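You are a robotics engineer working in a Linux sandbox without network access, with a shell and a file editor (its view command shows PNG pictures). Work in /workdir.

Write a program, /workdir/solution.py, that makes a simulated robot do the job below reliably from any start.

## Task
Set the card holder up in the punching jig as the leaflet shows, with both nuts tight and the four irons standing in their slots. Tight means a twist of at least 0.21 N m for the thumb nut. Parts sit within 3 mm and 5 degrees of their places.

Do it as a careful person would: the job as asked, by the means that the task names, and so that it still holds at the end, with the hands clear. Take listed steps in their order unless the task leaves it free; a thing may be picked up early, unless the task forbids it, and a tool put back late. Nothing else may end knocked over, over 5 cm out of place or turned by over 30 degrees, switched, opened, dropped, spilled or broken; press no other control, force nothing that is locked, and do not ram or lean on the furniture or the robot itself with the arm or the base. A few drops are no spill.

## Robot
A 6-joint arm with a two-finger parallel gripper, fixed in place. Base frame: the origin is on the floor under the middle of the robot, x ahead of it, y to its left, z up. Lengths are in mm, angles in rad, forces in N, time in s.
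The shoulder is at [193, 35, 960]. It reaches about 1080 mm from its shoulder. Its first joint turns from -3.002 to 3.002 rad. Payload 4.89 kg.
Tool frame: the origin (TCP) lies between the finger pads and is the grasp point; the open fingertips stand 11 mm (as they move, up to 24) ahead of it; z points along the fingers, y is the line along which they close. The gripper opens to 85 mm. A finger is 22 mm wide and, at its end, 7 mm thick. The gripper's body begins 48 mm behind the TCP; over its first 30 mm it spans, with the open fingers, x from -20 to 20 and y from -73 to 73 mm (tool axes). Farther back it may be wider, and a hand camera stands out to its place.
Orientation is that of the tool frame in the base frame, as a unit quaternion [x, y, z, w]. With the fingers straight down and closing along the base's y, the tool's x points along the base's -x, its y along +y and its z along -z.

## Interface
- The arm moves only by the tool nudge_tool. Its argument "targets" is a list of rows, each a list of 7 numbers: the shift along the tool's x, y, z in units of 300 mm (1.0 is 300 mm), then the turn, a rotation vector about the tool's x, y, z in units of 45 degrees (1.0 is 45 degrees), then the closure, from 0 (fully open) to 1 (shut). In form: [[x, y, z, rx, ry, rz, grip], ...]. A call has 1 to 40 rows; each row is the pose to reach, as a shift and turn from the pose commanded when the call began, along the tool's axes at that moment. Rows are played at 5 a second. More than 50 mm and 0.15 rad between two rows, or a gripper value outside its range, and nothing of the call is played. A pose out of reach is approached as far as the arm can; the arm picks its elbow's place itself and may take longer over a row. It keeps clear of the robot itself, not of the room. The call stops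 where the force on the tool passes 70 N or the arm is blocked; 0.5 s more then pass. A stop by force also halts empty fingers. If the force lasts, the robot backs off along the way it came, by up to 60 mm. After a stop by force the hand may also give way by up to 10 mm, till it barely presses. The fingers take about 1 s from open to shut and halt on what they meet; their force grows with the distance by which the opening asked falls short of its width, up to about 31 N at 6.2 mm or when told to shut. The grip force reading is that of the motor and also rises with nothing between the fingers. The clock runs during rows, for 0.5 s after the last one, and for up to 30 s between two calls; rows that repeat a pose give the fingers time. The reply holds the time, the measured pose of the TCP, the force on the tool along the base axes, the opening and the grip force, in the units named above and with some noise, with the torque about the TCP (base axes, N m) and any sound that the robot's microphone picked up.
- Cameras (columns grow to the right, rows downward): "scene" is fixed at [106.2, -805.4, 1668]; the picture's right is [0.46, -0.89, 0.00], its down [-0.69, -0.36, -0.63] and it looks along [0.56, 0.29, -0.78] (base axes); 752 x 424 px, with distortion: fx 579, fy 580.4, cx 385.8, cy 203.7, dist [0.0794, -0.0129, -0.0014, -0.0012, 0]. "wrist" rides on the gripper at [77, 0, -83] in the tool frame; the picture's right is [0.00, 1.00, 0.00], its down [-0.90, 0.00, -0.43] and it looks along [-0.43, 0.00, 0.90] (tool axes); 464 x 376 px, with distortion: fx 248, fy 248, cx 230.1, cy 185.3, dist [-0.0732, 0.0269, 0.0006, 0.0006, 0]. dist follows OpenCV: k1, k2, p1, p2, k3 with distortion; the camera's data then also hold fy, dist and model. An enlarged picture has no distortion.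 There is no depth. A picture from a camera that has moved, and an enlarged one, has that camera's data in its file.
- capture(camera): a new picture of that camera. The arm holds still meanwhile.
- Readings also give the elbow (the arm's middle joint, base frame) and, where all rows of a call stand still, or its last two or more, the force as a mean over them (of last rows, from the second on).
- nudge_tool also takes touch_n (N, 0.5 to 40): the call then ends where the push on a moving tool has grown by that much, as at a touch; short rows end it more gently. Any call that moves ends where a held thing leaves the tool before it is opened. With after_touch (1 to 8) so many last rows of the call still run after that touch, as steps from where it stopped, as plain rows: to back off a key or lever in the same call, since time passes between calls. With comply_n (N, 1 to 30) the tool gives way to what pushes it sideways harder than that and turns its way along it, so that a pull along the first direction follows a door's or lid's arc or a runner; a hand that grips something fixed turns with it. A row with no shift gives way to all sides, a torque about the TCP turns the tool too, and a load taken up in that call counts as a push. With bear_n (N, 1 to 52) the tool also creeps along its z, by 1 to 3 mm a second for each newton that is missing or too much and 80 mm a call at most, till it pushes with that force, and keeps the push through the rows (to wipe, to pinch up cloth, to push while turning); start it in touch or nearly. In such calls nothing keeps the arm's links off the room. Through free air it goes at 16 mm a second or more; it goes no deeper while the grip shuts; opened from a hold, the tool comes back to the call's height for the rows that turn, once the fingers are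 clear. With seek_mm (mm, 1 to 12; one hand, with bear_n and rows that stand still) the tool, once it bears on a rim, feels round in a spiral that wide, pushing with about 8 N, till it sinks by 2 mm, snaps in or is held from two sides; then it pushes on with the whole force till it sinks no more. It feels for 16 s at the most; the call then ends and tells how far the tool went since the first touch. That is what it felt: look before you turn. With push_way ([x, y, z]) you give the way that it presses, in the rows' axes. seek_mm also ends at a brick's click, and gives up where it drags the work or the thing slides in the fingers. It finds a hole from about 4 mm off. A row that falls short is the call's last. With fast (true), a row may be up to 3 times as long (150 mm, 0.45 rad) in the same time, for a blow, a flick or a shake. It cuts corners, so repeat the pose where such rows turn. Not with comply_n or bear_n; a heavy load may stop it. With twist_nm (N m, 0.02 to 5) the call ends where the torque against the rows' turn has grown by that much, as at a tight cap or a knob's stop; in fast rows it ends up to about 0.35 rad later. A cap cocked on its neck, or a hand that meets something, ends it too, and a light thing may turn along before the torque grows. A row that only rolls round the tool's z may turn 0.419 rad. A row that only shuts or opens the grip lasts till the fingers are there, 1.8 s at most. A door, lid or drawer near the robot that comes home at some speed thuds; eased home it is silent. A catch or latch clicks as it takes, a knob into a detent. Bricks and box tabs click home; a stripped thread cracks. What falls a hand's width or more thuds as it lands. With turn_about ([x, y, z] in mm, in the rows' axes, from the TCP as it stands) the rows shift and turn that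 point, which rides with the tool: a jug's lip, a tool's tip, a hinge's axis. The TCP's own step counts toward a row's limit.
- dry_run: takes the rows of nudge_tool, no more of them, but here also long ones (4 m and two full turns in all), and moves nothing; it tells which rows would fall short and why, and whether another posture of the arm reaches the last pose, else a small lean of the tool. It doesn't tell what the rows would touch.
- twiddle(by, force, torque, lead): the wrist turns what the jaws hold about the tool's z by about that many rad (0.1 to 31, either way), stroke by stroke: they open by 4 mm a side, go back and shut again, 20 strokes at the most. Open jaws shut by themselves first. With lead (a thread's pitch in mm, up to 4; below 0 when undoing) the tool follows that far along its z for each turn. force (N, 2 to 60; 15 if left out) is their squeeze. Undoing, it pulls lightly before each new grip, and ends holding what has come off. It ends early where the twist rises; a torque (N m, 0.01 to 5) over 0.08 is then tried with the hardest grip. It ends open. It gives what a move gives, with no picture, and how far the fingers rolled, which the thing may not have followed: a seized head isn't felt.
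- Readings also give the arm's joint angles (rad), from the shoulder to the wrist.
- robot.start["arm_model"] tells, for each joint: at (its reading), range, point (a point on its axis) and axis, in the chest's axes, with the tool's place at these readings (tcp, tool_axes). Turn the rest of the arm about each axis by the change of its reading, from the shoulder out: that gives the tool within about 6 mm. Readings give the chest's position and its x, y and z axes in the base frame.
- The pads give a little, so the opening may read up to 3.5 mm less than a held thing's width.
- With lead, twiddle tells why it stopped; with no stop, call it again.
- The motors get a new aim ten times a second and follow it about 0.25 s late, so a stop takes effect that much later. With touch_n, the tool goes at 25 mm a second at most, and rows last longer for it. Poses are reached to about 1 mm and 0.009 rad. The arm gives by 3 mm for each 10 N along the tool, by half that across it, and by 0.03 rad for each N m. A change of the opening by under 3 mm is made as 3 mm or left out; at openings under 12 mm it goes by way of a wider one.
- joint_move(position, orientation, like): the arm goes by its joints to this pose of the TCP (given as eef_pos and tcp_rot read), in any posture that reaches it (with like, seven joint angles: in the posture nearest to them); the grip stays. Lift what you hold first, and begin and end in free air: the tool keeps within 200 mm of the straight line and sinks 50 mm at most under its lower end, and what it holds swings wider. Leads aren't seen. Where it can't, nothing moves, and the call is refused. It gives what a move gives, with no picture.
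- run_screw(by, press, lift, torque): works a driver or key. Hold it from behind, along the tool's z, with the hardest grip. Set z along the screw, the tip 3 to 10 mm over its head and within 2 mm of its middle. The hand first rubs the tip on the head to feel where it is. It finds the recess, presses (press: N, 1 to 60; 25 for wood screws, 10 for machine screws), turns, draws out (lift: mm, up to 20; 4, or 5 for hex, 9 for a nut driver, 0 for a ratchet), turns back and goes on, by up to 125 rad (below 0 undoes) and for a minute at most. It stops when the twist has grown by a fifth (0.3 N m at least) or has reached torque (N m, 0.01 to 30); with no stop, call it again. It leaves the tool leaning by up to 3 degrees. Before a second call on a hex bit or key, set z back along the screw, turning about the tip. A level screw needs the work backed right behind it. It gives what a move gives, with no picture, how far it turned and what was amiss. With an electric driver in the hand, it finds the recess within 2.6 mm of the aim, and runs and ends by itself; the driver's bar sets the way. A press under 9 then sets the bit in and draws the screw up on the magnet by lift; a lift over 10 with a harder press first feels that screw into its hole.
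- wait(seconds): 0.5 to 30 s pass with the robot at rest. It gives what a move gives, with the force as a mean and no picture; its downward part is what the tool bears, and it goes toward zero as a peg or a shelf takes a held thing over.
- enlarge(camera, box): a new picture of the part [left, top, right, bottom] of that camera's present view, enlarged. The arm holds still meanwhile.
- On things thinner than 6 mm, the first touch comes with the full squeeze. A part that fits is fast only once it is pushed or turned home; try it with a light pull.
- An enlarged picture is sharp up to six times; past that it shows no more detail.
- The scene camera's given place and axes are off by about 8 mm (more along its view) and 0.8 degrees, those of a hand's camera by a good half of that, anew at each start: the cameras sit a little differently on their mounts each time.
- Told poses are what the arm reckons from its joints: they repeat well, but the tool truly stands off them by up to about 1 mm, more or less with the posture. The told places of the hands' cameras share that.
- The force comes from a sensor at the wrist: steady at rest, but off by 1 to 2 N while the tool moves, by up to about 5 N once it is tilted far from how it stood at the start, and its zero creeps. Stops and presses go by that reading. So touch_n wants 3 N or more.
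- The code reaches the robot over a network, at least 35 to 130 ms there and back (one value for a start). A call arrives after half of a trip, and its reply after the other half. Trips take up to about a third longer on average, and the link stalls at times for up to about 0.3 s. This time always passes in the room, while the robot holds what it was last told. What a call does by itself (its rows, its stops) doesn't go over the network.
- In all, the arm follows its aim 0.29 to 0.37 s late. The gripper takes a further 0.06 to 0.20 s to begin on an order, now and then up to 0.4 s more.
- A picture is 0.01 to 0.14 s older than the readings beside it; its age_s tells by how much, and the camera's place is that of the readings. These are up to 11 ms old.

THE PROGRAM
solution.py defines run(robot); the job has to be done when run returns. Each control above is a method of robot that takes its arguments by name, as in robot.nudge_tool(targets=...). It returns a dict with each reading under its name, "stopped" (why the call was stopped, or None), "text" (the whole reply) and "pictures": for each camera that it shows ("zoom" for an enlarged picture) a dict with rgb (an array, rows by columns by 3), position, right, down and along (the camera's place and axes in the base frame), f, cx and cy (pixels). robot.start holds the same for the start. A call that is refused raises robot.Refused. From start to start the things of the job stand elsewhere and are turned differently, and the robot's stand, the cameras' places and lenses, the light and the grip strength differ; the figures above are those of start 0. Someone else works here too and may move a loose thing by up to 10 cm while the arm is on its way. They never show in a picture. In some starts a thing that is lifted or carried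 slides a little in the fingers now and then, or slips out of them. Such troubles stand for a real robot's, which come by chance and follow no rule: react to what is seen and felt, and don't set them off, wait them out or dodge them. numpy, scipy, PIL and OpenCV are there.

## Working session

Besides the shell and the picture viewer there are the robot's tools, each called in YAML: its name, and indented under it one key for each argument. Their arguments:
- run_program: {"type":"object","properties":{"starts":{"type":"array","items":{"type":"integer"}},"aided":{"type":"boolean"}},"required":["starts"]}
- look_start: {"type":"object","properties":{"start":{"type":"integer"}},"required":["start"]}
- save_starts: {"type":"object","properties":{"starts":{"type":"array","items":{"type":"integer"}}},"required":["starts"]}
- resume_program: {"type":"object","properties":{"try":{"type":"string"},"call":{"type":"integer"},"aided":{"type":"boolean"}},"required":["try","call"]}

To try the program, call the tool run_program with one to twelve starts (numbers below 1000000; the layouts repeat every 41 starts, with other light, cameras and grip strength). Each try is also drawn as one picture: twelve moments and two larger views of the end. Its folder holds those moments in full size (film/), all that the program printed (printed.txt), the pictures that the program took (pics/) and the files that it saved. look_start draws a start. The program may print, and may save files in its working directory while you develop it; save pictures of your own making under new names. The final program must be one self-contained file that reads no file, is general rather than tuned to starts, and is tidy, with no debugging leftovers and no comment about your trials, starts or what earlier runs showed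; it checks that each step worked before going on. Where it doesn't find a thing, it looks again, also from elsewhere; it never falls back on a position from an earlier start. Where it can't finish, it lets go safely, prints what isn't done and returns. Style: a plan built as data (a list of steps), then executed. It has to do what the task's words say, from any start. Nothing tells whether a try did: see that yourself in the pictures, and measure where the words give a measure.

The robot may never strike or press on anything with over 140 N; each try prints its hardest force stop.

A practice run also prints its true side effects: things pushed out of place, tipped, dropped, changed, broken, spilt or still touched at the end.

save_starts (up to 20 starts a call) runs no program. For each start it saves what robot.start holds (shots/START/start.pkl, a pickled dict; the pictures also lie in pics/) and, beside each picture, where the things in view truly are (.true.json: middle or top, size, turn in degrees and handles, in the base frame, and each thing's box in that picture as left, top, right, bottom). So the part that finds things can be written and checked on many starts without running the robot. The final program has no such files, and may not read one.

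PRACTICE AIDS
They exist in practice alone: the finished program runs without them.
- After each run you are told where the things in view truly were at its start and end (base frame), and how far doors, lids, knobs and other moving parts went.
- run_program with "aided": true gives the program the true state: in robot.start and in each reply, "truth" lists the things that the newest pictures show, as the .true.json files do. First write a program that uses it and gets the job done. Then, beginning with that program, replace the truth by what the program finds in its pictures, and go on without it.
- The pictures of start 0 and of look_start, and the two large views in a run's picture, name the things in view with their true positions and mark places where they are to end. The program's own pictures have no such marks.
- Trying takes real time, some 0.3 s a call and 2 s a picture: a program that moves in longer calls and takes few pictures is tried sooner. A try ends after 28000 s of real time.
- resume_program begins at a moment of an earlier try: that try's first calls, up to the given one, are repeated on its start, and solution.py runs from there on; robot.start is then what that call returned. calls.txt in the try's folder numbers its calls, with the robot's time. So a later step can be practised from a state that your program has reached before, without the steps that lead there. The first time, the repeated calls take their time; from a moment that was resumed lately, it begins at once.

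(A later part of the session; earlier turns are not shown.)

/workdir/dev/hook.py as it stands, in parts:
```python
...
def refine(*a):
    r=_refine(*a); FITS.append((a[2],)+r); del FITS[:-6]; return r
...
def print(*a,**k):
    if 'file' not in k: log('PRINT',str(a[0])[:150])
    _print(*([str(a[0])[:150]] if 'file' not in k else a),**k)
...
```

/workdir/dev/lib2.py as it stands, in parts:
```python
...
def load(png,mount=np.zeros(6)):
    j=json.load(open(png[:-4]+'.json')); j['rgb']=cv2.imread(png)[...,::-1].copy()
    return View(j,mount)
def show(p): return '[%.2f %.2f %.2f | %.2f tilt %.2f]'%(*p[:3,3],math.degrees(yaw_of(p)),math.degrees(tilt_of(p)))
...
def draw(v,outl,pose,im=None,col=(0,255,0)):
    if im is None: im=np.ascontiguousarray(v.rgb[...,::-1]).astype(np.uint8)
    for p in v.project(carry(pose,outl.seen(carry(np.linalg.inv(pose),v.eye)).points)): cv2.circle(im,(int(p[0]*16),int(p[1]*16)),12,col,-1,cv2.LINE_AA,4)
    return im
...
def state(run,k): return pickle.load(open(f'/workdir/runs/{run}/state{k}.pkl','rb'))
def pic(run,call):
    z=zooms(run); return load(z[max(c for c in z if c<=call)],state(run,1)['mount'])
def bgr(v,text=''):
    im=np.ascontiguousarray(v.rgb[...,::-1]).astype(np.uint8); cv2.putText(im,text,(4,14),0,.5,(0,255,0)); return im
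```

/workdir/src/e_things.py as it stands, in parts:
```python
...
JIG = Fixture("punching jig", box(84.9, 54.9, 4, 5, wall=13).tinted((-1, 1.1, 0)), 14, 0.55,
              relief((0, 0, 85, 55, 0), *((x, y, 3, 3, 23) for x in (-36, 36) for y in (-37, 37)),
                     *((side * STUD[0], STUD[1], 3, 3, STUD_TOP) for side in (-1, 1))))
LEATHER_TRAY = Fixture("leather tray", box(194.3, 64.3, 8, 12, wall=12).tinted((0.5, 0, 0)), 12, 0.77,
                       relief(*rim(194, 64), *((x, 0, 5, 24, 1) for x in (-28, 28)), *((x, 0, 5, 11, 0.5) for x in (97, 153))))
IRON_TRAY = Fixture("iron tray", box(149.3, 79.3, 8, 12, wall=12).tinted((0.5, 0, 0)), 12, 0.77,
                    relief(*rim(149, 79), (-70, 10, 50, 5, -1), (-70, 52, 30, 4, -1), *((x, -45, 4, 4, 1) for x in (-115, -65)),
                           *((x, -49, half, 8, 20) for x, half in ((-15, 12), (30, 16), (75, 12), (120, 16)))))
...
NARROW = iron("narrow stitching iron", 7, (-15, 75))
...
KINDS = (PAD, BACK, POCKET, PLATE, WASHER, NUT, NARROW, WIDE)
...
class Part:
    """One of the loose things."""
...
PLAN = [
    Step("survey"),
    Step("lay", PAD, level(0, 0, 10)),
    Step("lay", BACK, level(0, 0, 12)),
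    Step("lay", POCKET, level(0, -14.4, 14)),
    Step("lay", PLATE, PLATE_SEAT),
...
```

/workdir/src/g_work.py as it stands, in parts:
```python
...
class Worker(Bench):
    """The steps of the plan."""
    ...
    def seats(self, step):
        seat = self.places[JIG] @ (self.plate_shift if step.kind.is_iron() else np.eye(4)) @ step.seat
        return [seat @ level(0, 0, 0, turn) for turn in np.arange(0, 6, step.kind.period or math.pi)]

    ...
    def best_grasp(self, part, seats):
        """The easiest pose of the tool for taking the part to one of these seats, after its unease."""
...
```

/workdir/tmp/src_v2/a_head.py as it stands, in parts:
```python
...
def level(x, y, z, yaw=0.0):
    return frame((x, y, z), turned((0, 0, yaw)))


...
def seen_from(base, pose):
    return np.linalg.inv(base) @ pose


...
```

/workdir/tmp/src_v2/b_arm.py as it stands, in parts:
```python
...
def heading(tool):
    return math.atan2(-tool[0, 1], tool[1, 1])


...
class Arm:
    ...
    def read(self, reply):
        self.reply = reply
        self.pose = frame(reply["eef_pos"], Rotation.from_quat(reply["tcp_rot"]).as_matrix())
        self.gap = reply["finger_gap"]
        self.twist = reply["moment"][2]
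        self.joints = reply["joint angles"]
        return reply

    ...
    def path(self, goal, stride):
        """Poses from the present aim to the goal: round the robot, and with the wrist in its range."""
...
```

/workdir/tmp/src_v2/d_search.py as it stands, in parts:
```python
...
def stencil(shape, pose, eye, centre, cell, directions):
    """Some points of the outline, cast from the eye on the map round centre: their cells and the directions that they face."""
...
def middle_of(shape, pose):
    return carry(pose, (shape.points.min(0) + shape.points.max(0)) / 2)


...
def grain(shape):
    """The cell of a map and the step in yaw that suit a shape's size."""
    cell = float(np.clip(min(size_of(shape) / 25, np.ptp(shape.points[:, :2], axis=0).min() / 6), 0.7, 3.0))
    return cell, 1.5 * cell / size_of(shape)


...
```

View /workdir/tmp/x.png

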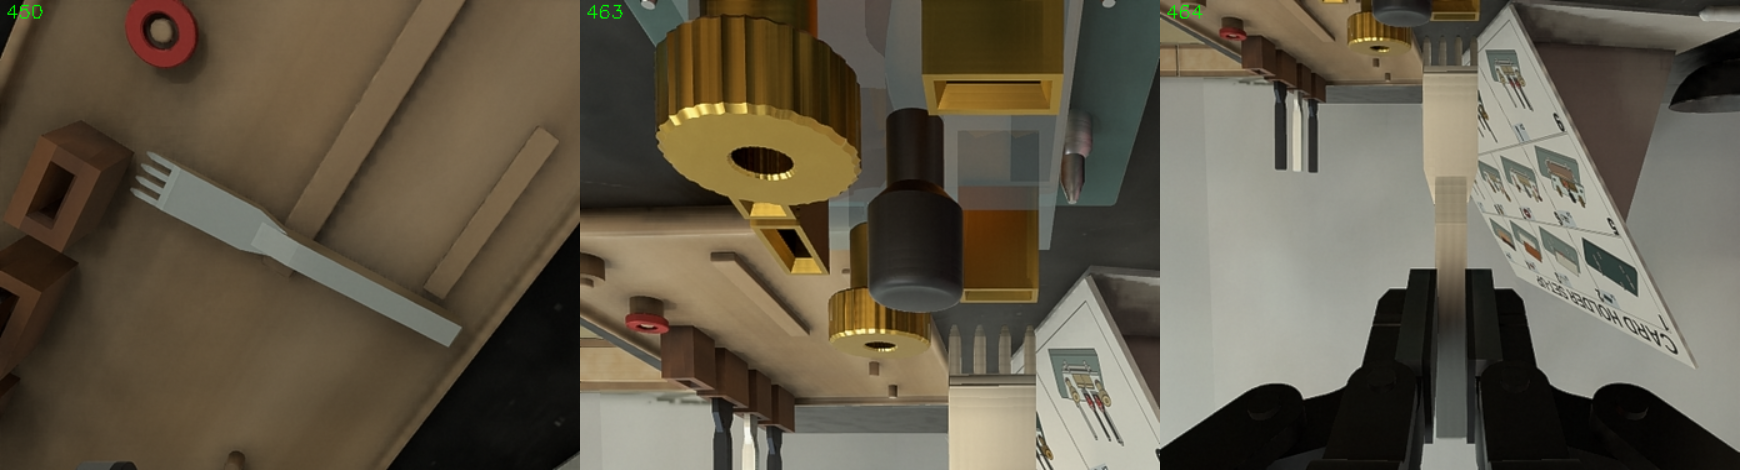

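```bash
cd /workdir && cat > dev/x2.py <<'EOF'
exec(open('/workdir/dev/lib2.py').read())
run='030_start15'
v=pic(run,464)
guess=level(688,-217,943,math.pi/2)
shape=NARROW.body
c=middle_of(shape,guess); cell=grain(shape)[0]
for yaw in (0,math.pi/2):
    guess=level(688,-217,943,yaw)
    cells,b=stencil(shape,guess,v.eye,c,cell,24); print(np.abs(cells).max())
    p,s=refine([v],shape,guess,(2,1,.15,.01,.03,0),3); print(show(p),s)
    cv2.imwrite('tmp/x%d.png'%(yaw>0),cv2.resize(draw(v,shape,p),None,fx=2,fy=2))
EOF
python3 dev/x2.py; sed -n '/STEP 13/,/STEP 15/p' runs/030_start17/log.txt | cut -c1-190
```

```text
2559
[687.76 -217.39 942.98 | -0.00 tilt 0.30] 0.5987601744742579
1996
[687.62 -217.30 942.95 | 90.00 tilt 0.33] 0.3972078751989333
374  713s STEP 13 stand the left narrow stitching iron (real 703s)
378  720s  found [484.5 -484.8 860.4 y-92.5 t0.0] 1.00 T[ 0.5 -0.2 -0.4] y0 t1
384  736s    STOP nudge_tool INJECTED: the held thing left the tool [637.0, -182.1, 939.8]
384  736s PRINT stand the left narrow stitching iron: the arm stopped: INJECTED: the held thing left the tool
392  746s  study [638.2 -177.2 881.0 y55.9 t0.0] -> no [626.8 -168.3 848.0 y61.2 t6.4] 0.36 T[-7.2 41.7  3.7] y-36 t92
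398  751s  leads 613,-125,t90 614,-123,t90 630,-117,t90 705,-205,t90 631,-114,t90 703,-210,t90
404  759s  study [660.7 -104.1 765.0 y-156.7 t90.0] -> OK [662.2 -102.1 754.3 y31.4 t92.3] 0.72 T[ 0.5  0.8 -0.4] y-6 t92
404  759s  grasp unease 5.7 lean 0.90 wrist -0.4
407  769s  found [662.2 -102.1 754.3 y31.4 t92.3] 1.00 T[ 0.5  0.8 -0.4] y-6 t92
418  787s  held SLID steady[-8.3 -0.8 -1.4 y-0.0 t3.1]0.58 slid[0.3 -0.4 -0.9 y-0.0 t1.4]0.57 gap 8.0 T[ 0.  -0.6  1.2] y0 t0
422  794s  held  steady[2.8 -0.3 0.2 y0.0 t2.9]0.70 slid[-0.0 0.3 0.1 y-0.0 t0.2]0.58 gap 8.0 T[-0.3 -0.4  0.3] y1 t2
425  800s  insert short 26.1 [-0.  -0.2] [-0.1, -0.1, 1.3]
430  804s  held  steady[0.8 -0.3 0.1 y0.0 t1.2]0.70 slid[0.2 -0.3 -0.0 y0.0 t1.2]0.70 gap 8.0 T[ 0.5 -1.2  0.7] y1 t4
434  808s  held SLID steady[2.7 0.1 0.2 y-0.0 t2.0]0.72 slid[0.0 0.1 -0.2 y-0.0 t0.1]0.75 gap 8.0 T[ 0.1 -1.1  0.3] y1 t5
442  822s  insert short 26.0 [ 0.  -0.4] [-0.6, -0.7, 2.0]
447  826s  held  steady[-0.1 0.0 0.1 y0.0 t0.2]0.73 slid[0.0 0.1 0.1 y0.0 t0.2]0.72 gap 8.0 T[-0.1 -1.4  0.4] y1 t5
451  830s  held  steady[0.2 -0.1 -0.1 y0.0 t0.2]0.73 slid[0.0 -0.1 -0.2 y-0.0 t0.1]0.73 gap 8.0 T[-0.6 -1.2  1.1] y1 t5
457  840s  insert short 25.9 [-0.5  0.1] [-0.6, -0.5, 2.2]
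462  844s  held  steady[0.5 0.1 0.3 y-0.0 t1.4]0.74 slid[0.1 0.1 0.3 y-0.0 t0.4]0.72 gap 8.0 T[-0.5 -1.7  0.6] y1 t6
466  848s  held  steady[0.7 -0.1 0.1 y-0.0 t0.4]0.74 slid[-0.1 -0.1 -0.0 y0.0 t0.9]0.72 gap 8.0 T[ 0.1 -1.4  0.5] y1 t7
469  854s  insert short 26.6 [-0.3  0. ] [-0.6, -0.2, 2.2]
474  858s  held  steady[-0.2 0.4 -0.0 y0.0 t0.3]0.73 slid[-0.1 0.4 0.0 y0.0 t0.7]0.73 gap 8.0 T[-0.1 -1.4 -0.1] y1 t7
478  862s  held  steady[-0.6 -0.0 -0.2 y0.0 t0.8]0.76 slid[-0.0 -0.0 -0.1 y0.0 t0.2]0.75 gap 8.0 T[-0.3 -1.4  0.2] y1 t7
485  874s  insert short 26.0 [-0.2 -0. ] [-0.6, -0.7, 1.7]
490  878s  held  steady[-0.2 -0.2 0.1 y0.0 t0.3]0.73 slid[-0.0 -0.2 0.1 y0.0 t0.2]0.72 gap 8.0 T[-0.1 -0.9  0.7] y1 t7
494  882s  held  steady[-0.0 -0.1 0.2 y-0.0 t0.3]0.73 slid[-0.1 -0.1 0.2 y0.0 t0.3]0.73 gap 8.0 T[-0.1 -1.5 -0. ] y1 t7
501  893s  insert short 26.3 [-0.2  0.1] [-1.2, -0.2, 1.5]
506  897s  held  steady[1.2 0.4 -0.2 y0.0 t0.2]0.71 slid[-0.1 0.4 -0.4 y0.0 t0.8]0.69 gap 8.0 T[ 0.5 -0.7 -0.2] y1 t8
510  901s  held  steady[-0.8 -0.2 0.1 y-0.0 t0.1]0.76 slid[-0.0 -0.1 0.3 y0.0 t0.2]0.76 gap 8.0 T[-0.8 -1.2  0. ] y1 t8
514  908s  insert short 25.8 [ 0.1 -0.2] [-1.0, 0.3, 1.7]
520  913s  held  steady[0.8 -0.1 0.1 y-0.0 t0.6]0.76 slid[-0.1 -0.1 0.1 y0.0 t0.5]0.73 gap 8.0 T[-0.6 -1.5  0.3] y1 t8
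524  917s  held  steady[-1.9 0.2 -0.1 y0.0 t0.8]0.74 slid[-0.1 0.2 0.3 y0.0 t0.4]0.73 gap 8.0 T[-1.5 -1.7 -0.1] y1 t8
530  927s  insert short 26.4 [-0.5 -0.4] [-0.8, -0.2, 1.7]
537  933s  held SLID steady[1.7 -0.2 -0.0 y0.0 t0.1]0.74 slid[-0.3 -0.1 -0.3 y0.0 t1.8]0.75 gap 8.0 T[ 0.2 -1.1 -0.1] y1 t8
541  937s  held  steady[0.6 0.4 0.2 y0.0 t0.9]0.74 slid[-0.0 0.5 0.1 y0.0 t0.0]0.74 gap 8.0 T[-1.1 -0.8  0.1] y1 t5
549  954s  insert short 0.8 [ 0.  -0.7] [-1.9, -0.5, 7.9]
553  962s  placed [0.2 -2.8 -0.1 y0.5 t3.0] 1.00 T[ 1.  -0.9  0. ] y-0 t1
553  962s DROP at row 35
553  962s STEP 15 stand the left wide stitching iron (real 966s)
```

View /workdir/tmp/x0.png

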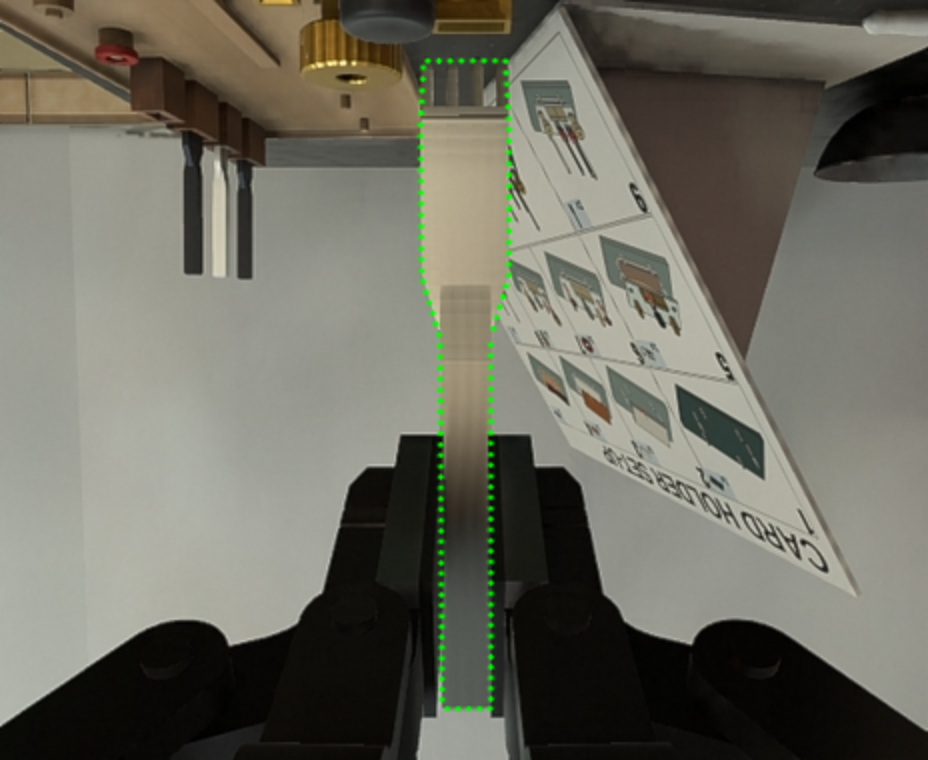

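```bash
cd /workdir && grep -h -B3 "STOP.*left the tool" runs/0*/log.txt | grep -v "^--" | grep -B3 "stopped in row" | cut -c1-170 | grep -E "found|stopped in row" | head -60; grep -l "stopped in row.*left the tool" runs/0*/log.txt; grep -h "SLID" runs/02[3-8]*/log.txt | cut -c1-160 | head -30
```

```text
 73  116s  found [-108.4 630.0 765.5 y-12.9 t0.0] 1.00 T[ 0.4  1.  -0.5] y-0 t0 wrist -1.3 lean 0.00
 79  128s    STOP nudge_tool stopped in row 16: the held thing left the tool; the commanded pose is now the measured one
 81  130s  found [641.8 -199.8 764.5 y-84.2 t0.0] 1.00 T[ 0.2 -0.2  0.5] y0 t0 wrist 0.9 lean 0.00
 87  140s    STOP nudge_tool stopped in row 4: the held thing left the tool; the commanded pose is now the measured one
 47   73s  found [554.9 226.8 764.8 y-93.1 t0.0] 1.00 T[ 0.1 -0.8  0.2] y0 t0 wrist -1.3 lean 0.00
 52   82s    STOP nudge_tool stopped in row 5: the held thing left the tool; the commanded pose is now the measured one
 59   92s  found [638.2 -7.5 765.3 y-92.4 t0.0] 0.97 T[-1.2  0.5 -0.3] y0 t0 wrist 1.4 lean 0.00
 75  119s    STOP nudge_tool stopped in row 3: the held thing left the tool; the commanded pose is now the measured one
 86  136s    STOP nudge_tool stopped in row 3: the held thing left the tool; the commanded pose is now the measured one
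 98  155s    STOP nudge_tool stopped in row 3: the held thing left the tool; the commanded pose is now the measured one
 99  156s    STOP nudge_tool stopped in row 3: the held thing left the tool; the commanded pose is now the measured one
110  171s    STOP nudge_tool stopped in row 4: the held thing left the tool; the commanded pose is now the measured one
120  187s    STOP nudge_tool stopped in row 3: the held thing left the tool; the commanded pose is now the measured one
128  198s  found [637.4 -132.3 764.5 y-87.3 t0.0] 1.00 T[-0.4  0.3  0.5] y0 t0 wrist 1.1 lean 0.00
167  259s    STOP nudge_tool stopped in row 4: the held thing left the tool; the commanded pose is now the measured one
178  275s    STOP nudge_tool stopped in row 4: the held thing left the tool; the commanded pose is now the measured one
189  291s    STOP nudge_tool stopped in row 3: the held thing left the tool; the commanded pose is now the measured one
 63  138s    STOP nudge_tool stopped in row 6: the held thing left the tool; the commanded pose is now the measured one
 80  161s    STOP nudge_tool stopped in row 5: the held thing left the tool; the commanded pose is now the measured one
 93  178s    STOP nudge_tool stopped in row 7: the held thing left the tool; the commanded pose is now the measured one
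108  199s    STOP nudge_tool stopped in row 5: the held thing left the tool; the commanded pose is now the measured one
125  228s    STOP nudge_tool stopped in row 2: the held thing left the tool; the commanded pose is now the measured one
145  259s    STOP nudge_tool stopped in row 7: the held thing left the tool; the commanded pose is now the measured one
 39   64s  found [628.5 49.7 765.3 y-85.1 t0.0] 0.87 T[ 0.5  0.3 -0.3] y0 t0 wrist 1.3 lean 0.00
 44   73s    STOP nudge_tool stopped in row 5: the held thing left the tool; the commanded pose is  [628.3, 49.5, 830.1]
 40   64s  found [533.3 -645.9 860.2 y-91.1 t0.0] 1.00 T[ 0.7 -0.1 -0.2] y0 t1 wrist 0.5 lean 0.00
 44   72s    STOP nudge_tool stopped in row 5: the held thing left the tool; the commanded pose is  [533.3, -645.8, 891.1]
575  999s  found [548.6 -400.6 785.2 y-81.8 t0.0] 0.66 T[ 0.4 -0.4 -2.1] y-0 t0 wrist 2.1 lean 0.00
597 1036s  found [477.4 -458.6 859.7 y-86.5 t0.0] 1.00 T[-1.4 -0.4  0.3] y-1 t2 wrist 0.5 lean 0.00
601 1045s    STOP nudge_tool stopped in row 5: the held thing left the tool; the commanded pose is  [477.5, -458.6, 890.2]
 41   64s  found [463.9 539.9 859.8 y-0.4 t0.0] 1.00 T[1.1 1.1 0.2] y0 t1 wrist 0.7 lean 0.00
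 45   73s    STOP nudge_tool stopped in row 5: the held thing left the tool; the commanded pose is  [464.2, 539.7, 889.4]
 45   73s TROUBLE 0 narrow stitching iron the arm stopped: stopped in row 5: the held thing left the tool; the commanded pose is now the measured one
 54   86s  found [529.0 624.2 786.2 y-0.2 t0.0] 0.85 T[ 1.  -0.2 -0.2] y0 t0 wrist 0.2 lean 0.00
 60   97s    STOP nudge_tool stopped in row 5: the held thing left the tool; the commanded pose is  [528.4, 624.0, 853.9]
129  215s  found [554.4 538.7 859.9 y-0.3 t0.0] 1.00 T[0.6 1.3 0.1] y0 t1 wrist 0.6 lean 0.00
150  256s  found [589.0 622.9 786.1 y-0.2 t0.0] 0.83 T[ 1.   0.1 -0.1] y0 t0 wrist 0.4 lean 0.00
156  268s    STOP nudge_tool stopped in row 6: the held thing left the tool; the commanded pose is  [464.2, 663.7, 853.4]
165  280s  found [364.1 543.3 766.1 y29.5 t0.0] 1.00 T[ 0.9 -0.3  0.9] y-30 t0 wrist -0.7 lean 0.00
188  319s  found [509.0 544.5 860.0 y0.4 t0.0] 1.00 T[ 1.  -2.5 -0. ] y-0 t3 wrist 0.7 lean 0.00
194  334s    STOP nudge_tool stopped in row 15: the held thing left the tool; the commanded pose is [210.0, 660.8, 917.7]
185  299s  found [717.5 -640.0 787.2 y-92.0 t0.0] 0.85 T[ 0.5 -1.  -1.2] y-0 t0
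192  313s    STOP nudge_tool stopped in row 5: the held thing left the tool; the commanded pose is  [758.6, -540.4, 858.6]
877 1549s  found [537.6 -381.3 755.2 y86.5 t95.2] 0.50 T[  28.  -217.4   47. ] y3 t2
884 1562s    STOP nudge_tool stopped in row 8: the held thing left the tool; the commanded pose is  [631.3, -227.1, 847.9]
 46   73s  found [555.1 226.8 764.5 y-93.1 t0.0] 1.00 T[-0.1 -0.8  0.5] y0 t0
 50   80s    STOP nudge_tool stopped in row 5: the held thing left the tool; the commanded pose is  [555.4, 226.6, 807.7]
 35   59s  found [692.6 153.6 766.1 y-81.1 t0.0] 0.75 T[ 1.4  0.4 -1.1] y0 t0
 47   79s    STOP nudge_tool stopped in row 4: the held thing left the tool; the commanded pose is  [746.4, -310.4, 826.4]
395  937s  found [630.8 -618.4 860.8 y-92.7 t0.0] 1.00 T[ 1.2  0.4 -0.8] y1 t1
402  950s    STOP nudge_tool stopped in row 5: the held thing left the tool; the commanded pose is  [631.2, -618.6, 891.4]
 47   71s  found [609.3 431.6 764.9 y-96.0 t0.0] 1.00 T[0.7 1.4 0.1] y0 t0
 52   80s    STOP nudge_tool stopped in row 4: the held thing left the tool; the commanded pose is  [609.4, 431.5, 830.0]
runs/018_start8/log.txt
runs/019_start4/log.txt
runs/019_start5/log.txt
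runs/020_start1/log.txt
runs/021_start1/log.txt
runs/022_start1/log.txt
runs/024_start4/log.txt
runs/025_start4/log.txt
runs/025_start5/log.txt
runs/025_start8/log.txt
runs/027_start14/log.txt
runs/027_start18/log.txt
runs/027_start5/log.txt
runs/028_start14/log.txt
runs/030_start10/log.txt
437  986s  held SLID steady[1.8 0.1 0.0 y0.0 t1.8]0.94 slid[0.2 -0.0 1.7 y0.0 t1.0]0.94 gap 8.1 T[ 0.2 -0.9 -1.8] y-0 t1
462 1026s  held SLID steady[2.2 0.1 0.0 y0.0 t1.8]0.95 slid[0.2 -0.1 2.0 y0.0 t1.0]0.90 gap 8.1 T[-0.2 -1.2 -1.6] y-0 t1
173  268s  held SLID steady[1.5 0.3 0.1 y0.0 t0.1]0.79 slid[0.1 0.2 1.9 y-0.0 t0.6]0.72 gap 17.6 T[-0.1  0.9  1. ] y-6 t0
490 1045s  held SLID steady[1.4 -1.5 0.1 y-0.0 t1.1]0.33 slid[0.1 -0.5 1.4 y0.0 t0.6]0.30 gap 8.1 T[10.  -3.7  0. ] y-1 t1
524 1091s  held SLID steady[-1.5 -0.0 0.1 y-0.0 t0.9]0.39 slid[0.8 0.1 1.3 y-0.0 t3.5]0.34 gap 8.1 T[14.9 -4.9 -1.5] y-0 t2
549 1123s  held SLID steady[-2.7 -0.9 -0.1 y-0.0 t1.8]0.45 slid[-0.1 -0.5 -2.5 y-0.0 t0.3]0.35 gap 8.1 T[16.5 -4.8  1.2] y-0 t6
586 1173s  held SLID steady[-1.5 -0.8 -0.1 y0.0 t1.4]0.33 slid[-0.0 -0.4 -1.6 y0.0 t0.6]0.29 gap 8.1 T[17.4 -4.9  3.3] y-0 t8
424  983s  held SLID steady[-1.5 0.6 0.0 y0.0 t0.1]0.64 slid[0.2 0.6 -2.0 y0.0 t0.7]0.67 gap 8.0 T[ 0.  -0.5  0.9] y0 t0
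241  502s  held SLID steady[-2.1 0.5 0.0 y0.0 t1.7]0.39 slid[-0.1 0.6 -2.8 y-0.0 t2.6]0.60 gap 26.8 T[-0.4  0.3 -1.2] y-15 t0
389  862s  held SLID steady[-1.4 1.0 -0.0 y0.0 t0.4]0.98 slid[0.1 1.0 -1.8 y-0.0 t0.2]0.98 gap 7.9 T[-1.2  0.4  1.3] y-0 t0
423  984s  held SLID steady[-1.9 -0.9 -0.1 y0.0 t0.5]0.98 slid[0.1 -0.9 -4.6 y0.0 t0.5]0.98 gap 8.0 T[-0.8  0.1  0.7] y-1 t0
446 1024s  held SLID steady[-2.3 -0.2 -0.0 y-0.0 t0.4]0.81 slid[0.1 -0.3 -2.3 y0.0 t0.7]0.81 gap 8.0 T[-0.5  0.5  1.1] y0 t0
340  813s  held SLID steady[-1.6 0.2 0.0 y-0.0 t0.6]1.00 slid[-0.0 0.3 -1.7 y-0.0 t0.2]1.00 gap 8.2 T[-0.3 -0.3  1.4] y-0 t0
```

```bash
cd /workdir && cat > dev/x3.py <<'EOF'
exec(open('/workdir/dev/lib2.py').read())
ims=[bgr(pic(r,c),r+' '+str(c)) for r,c in (('030_start17',260),('030_start17',279),('030_start16',286),('030_start15',308))]
cv2.imwrite('tmp/x.png',np.hstack(ims))
EOF
python3 dev/x3.py; sed -n '308,316p' runs/030_start15/calls.txt;  sed -n '260,268p' runs/030_start17/calls.txt
```

```text
308 626.6 s enlarge
309 632.3 s nudge_tool
310 635.2 s nudge_tool
311 636.3 s nudge_tool
312 637.4 s nudge_tool
313 638.5 s nudge_tool
314 646.5 s nudge_tool
315 647.8 s nudge_tool
316 649.5 s nudge_tool
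260 524.1 s enlarge
261 527.4 s nudge_tool
262 532.3 s nudge_tool
263 533.9 s nudge_tool
264 535.0 s nudge_tool
265 536.7 s nudge_tool
266 537.7 s nudge_tool
267 540.8 s nudge_tool
268 542.5 s nudge_tool
```

View /workdir/tmp/x.png

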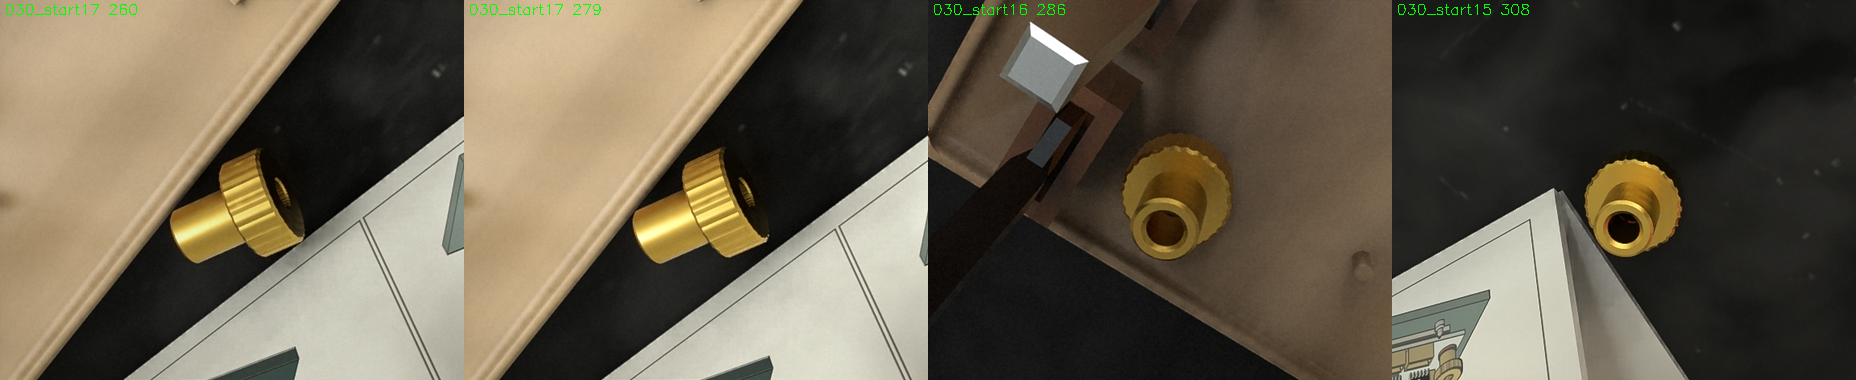

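```bash
cd /workdir && cat > dev/x3.py <<'EOF'
exec(open('/workdir/dev/lib2.py').read())
ims=[bgr(pic(r,c),r+' '+str(c)) for r,c in (('030_start17',404),('030_start17',418),('030_start17',422),('030_start17',478))]
cv2.imwrite('tmp/x.png',np.vstack([np.hstack([cv2.resize(i,None,fx=1.7,fy=1.7,interpolation=cv2.INTER_CUBIC) for i in ims[k:k+2]]) for k in (0,2)]))
EOF
python3 dev/x3.py
```

```text
(no output)
```

View /workdir/tmp/x.png

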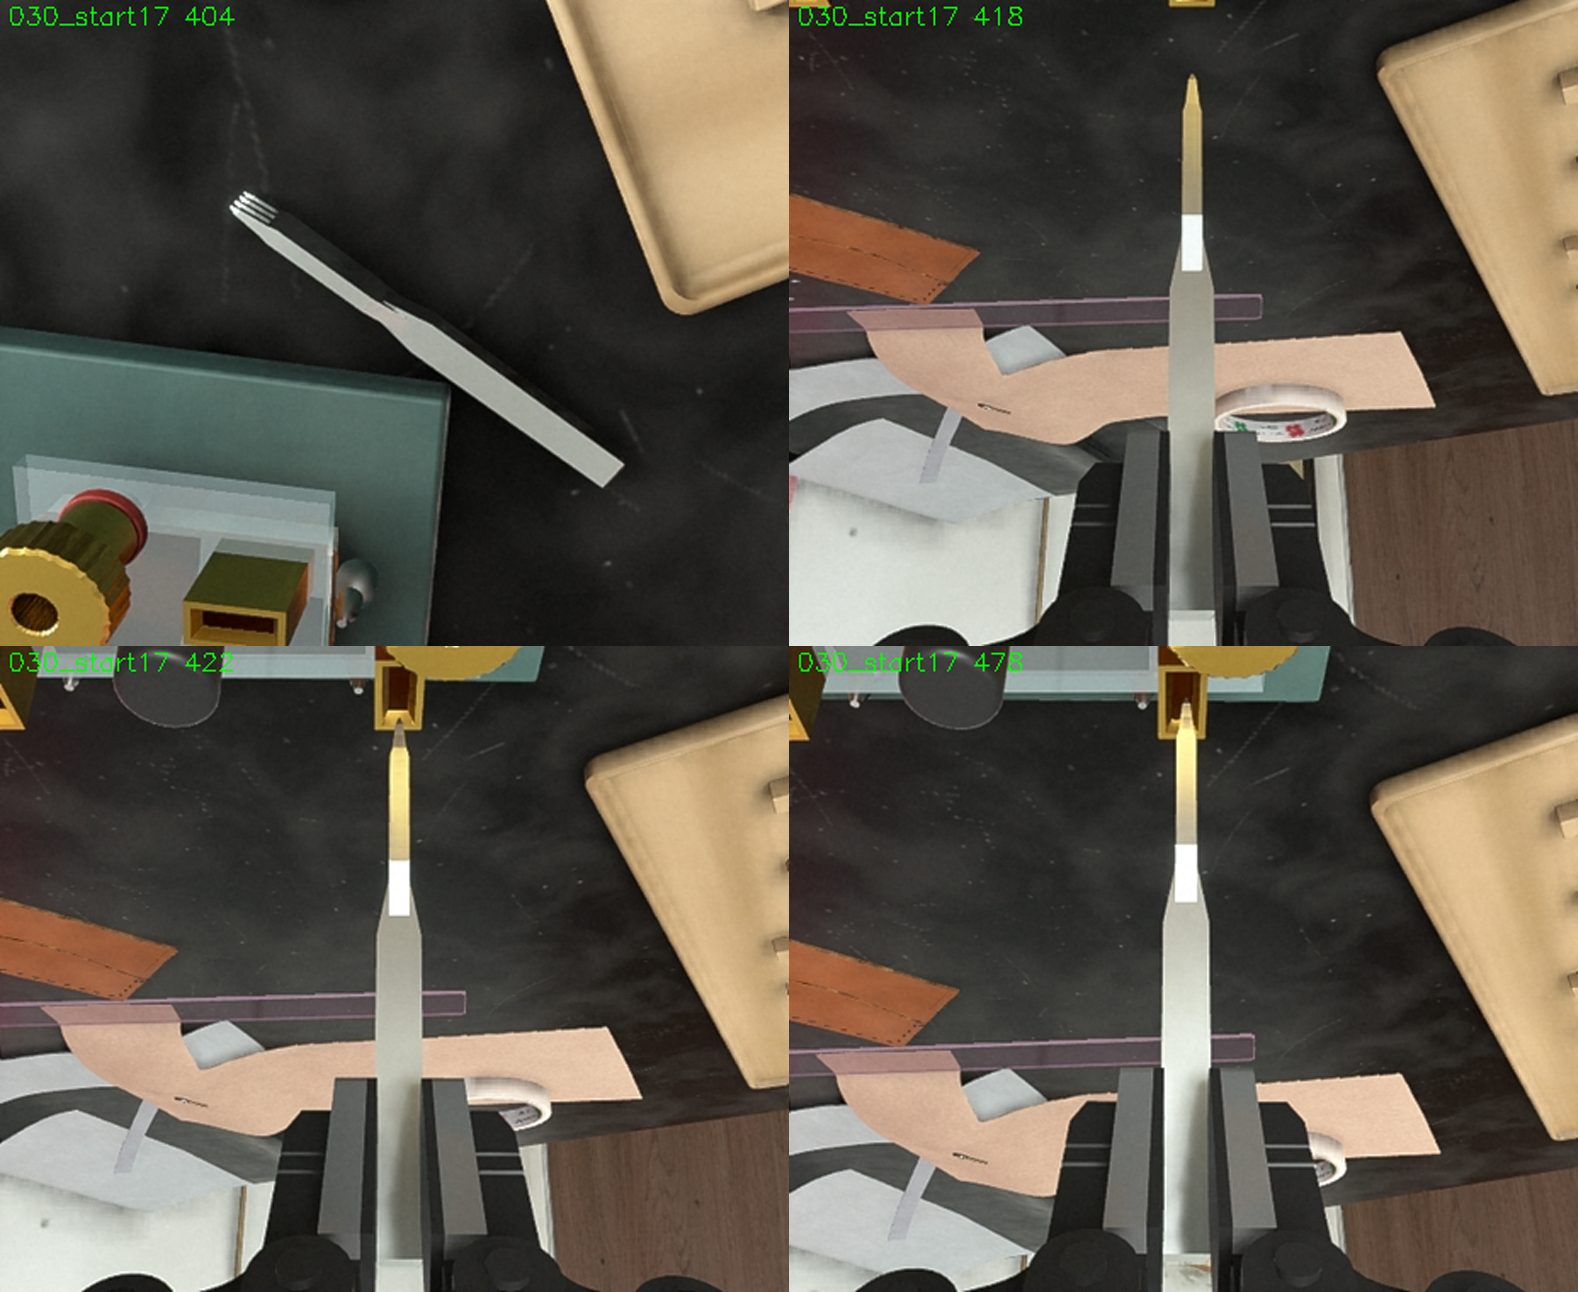

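```bash
cd /workdir && cat > dev/x4.py <<'EOF'
exec(open('/workdir/dev/lib2.py').read())
def worker(run,k):
    st=state(run,k); s0=pickle.load(open('shots/0/start.pkl','rb'))
    class R: pass
    r=R(); r.start=dict(s0); r.start['arm_model']=st['model']; r.Refused=Exception
    w=Worker(r); w.mount,w.table,w.leaflet=st['mount'],st['table'],st['leaflet']; w.plate_shift=st['shift']
    w.places={f:st['places'][f.name] for f in (JIG,LEATHER_TRAY,IRON_TRAY)}; w.loose=[Part(KINDS[i],*p) for i,*p in st['loose']]; w.seated=[PLAN[i] for i in st['seated']]
    return w
if __name__=='__main__':
  for run in sorted(glob.glob('runs/028_start*')):
    run=os.path.basename(run); out=[]
    for k in (13,14,15,16):
        w=worker(run,k); part=next(p for p in w.loose if p.kind is PLAN[k].kind)
        u,tool=w.best_grasp(part,w.seats(PLAN[k]))
        out.append('%.0f'%math.degrees(heading(seen_from(part.pose,tool))))
    print(run,out)
EOF
python3 dev/x4.py; grep -h " held" runs/028_start{1,11,12}/log.txt | grep "gap [78]" | cut -c1-150
```

```text
028_start1 ['0', '0', '0', '0']
028_start11 ['0', '0', '0', '0']
028_start12 ['0', '0', '0', '0']
028_start13 ['-0', '-0', '-0', '-0']
028_start14 ['0', '0', '0', '0']
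028_start18 ['-0', '-0', '-0', '-0']
028_start4 ['0', '0', '0', '0']
028_start5 ['-0', '-0', '-0', '-0']
344  802s  held  steady[-0.1 0.2 0.0 y-0.0 t0.6]1.00 slid[-0.1 0.2 0.1 y-0.0 t0.6]1.00 gap 8.1 T[-0.2 -0.2  0. ] y-1 t0
348  805s  held  steady[-0.6 -0.2 0.0 y0.0 t0.1]1.00 slid[0.0 -0.2 -0.7 y-0.0 t0.3]1.00 gap 8.1 T[ 0.   0.4 -0.3] y-0 t0
368  841s  held  steady[1.0 0.2 0.0 y0.0 t0.3]1.00 slid[-0.2 0.3 1.5 y0.0 t0.7]1.00 gap 8.1 T[-0.3  0.5  0.5] y1 t0
372  844s  held  steady[-0.4 0.1 0.0 y-0.0 t0.2]0.81 slid[-0.0 0.1 -0.4 y-0.0 t0.1]0.81 gap 8.1 T[-0.9  0.3  0.1] y1 t0
400  892s  held  steady[0.3 0.4 -0.0 y0.0 t1.4]0.69 slid[0.3 0.4 0.0 y0.0 t1.4]0.69 gap 8.1 T[-0.7  0.3  0.3] y-0 t0
404  895s  held  steady[-0.2 0.0 0.0 y0.0 t0.3]0.85 slid[0.1 0.0 -0.3 y0.0 t0.4]0.85 gap 8.1 T[-0.5  0.4  0.5] y-0 t1
435  947s  held  steady[0.8 0.4 0.0 y0.0 t1.5]0.92 slid[0.3 0.4 0.7 y0.0 t1.2]0.92 gap 8.1 T[-0.1 -0.2  0.3] y-0 t0
439  952s  held  steady[-0.1 0.4 -0.0 y-0.0 t0.4]0.85 slid[-0.0 0.4 -0.1 y-0.0 t0.4]0.85 gap 8.1 T[-0.1  0.6 -0.4] y-0 t1
324  838s  held  steady[-1.0 0.4 -0.0 y-0.0 t0.4]0.96 slid[0.0 0.5 -1.3 y0.0 t0.4]0.96 gap 8.0 T[ 0.1 -0.7 -0.5] y1 t0
328  841s  held  steady[0.3 0.1 0.0 y0.0 t0.1]1.00 slid[-0.0 0.1 0.4 y0.0 t0.1]1.00 gap 8.0 T[ 0.6 -0.8  0.4] y1 t0
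351  882s  held  steady[-0.3 -0.2 0.0 y-0.0 t0.2]1.00 slid[0.0 -0.1 -0.3 y0.0 t0.2]1.00 gap 8.0 T[ 0.1 -0.1  0.5] y1 t0
355  886s  held  steady[0.3 0.2 0.0 y-0.0 t0.1]0.96 slid[-0.0 0.2 0.3 y0.0 t0.1]0.96 gap 8.0 T[-0.1 -0.6  0.5] y1 t0
373  919s  held  steady[-1.0 1.2 0.0 y-0.0 t0.1]0.96 slid[0.1 1.3 -1.3 y0.0 t0.4]0.94 gap 8.0 T[ 0.7 -0.3 -0.5] y-0 t0
377  922s  held  steady[-0.5 0.1 0.0 y0.0 t0.1]0.79 slid[0.0 0.1 -0.6 y0.0 t0.2]0.81 gap 8.0 T[ 1.2 -0.5 -0.9] y-0 t0
396  957s  held  steady[-1.0 0.8 -0.0 y0.0 t0.3]0.94 slid[0.1 0.9 -1.3 y0.0 t0.3]0.96 gap 8.0 T[ 0.3 -0.7 -0.4] y-0 t0
400  963s  held  steady[0.1 -0.1 -0.0 y-0.0 t0.1]0.79 slid[0.0 -0.1 0.1 y-0.0 t0.1]0.79 gap 8.0 T[ 0.9 -0.6 -0.8] y-0 t0
339  846s  held  steady[-0.0 0.0 0.0 y0.0 t0.5]1.00 slid[0.0 0.0 0.0 y0.0 t0.5]1.00 gap 8.0 T[-0.5  0.3 -0.1] y-1 t0
343  849s  held  steady[-0.5 -0.5 0.0 y0.0 t0.2]0.90 slid[-0.0 -0.6 -0.5 y0.0 t0.1]0.90 gap 8.0 T[-0.7 -0.3 -0.5] y-0 t0
367  891s  held  steady[0.7 0.2 0.0 y-0.0 t0.1]1.00 slid[-0.1 0.2 0.9 y-0.0 t0.3]1.00 gap 8.0 T[-0.6 -0.1 -0.7] y-0 t0
371  894s  held  steady[0.0 0.1 0.0 y0.0 t0.1]0.98 slid[0.0 0.1 0.1 y0.0 t0.1]0.98 gap 8.0 T[-0.5  0.1 -0.4] y-0 t0
397  938s  held  steady[-1.2 0.5 0.0 y0.0 t0.2]0.92 slid[0.2 0.5 -1.6 y0.0 t0.8]0.92 gap 8.0 T[ 0.1 -0.3 -0.1] y0 t0
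401  942s  held  steady[-0.1 0.2 0.0 y-0.0 t0.2]0.94 slid[-0.0 0.2 -0.1 y-0.0 t0.2]0.94 gap 8.0 T[-0.1  0.3 -0.3] y0 t0
424  983s  held SLID steady[-1.5 0.6 0.0 y0.0 t0.1]0.64 slid[0.2 0.6 -2.0 y0.0 t0.7]0.67 gap 8.0 T[ 0.  -0.5  0.9] y0 t0
428  988s  held  steady[-0.3 -0.1 0.0 y0.0 t0.2]0.74 slid[0.0 -0.1 -0.3 y0.0 t0.2]0.75 gap 8.0 T[ 0.5 -1.   1.7] y0 t0
```

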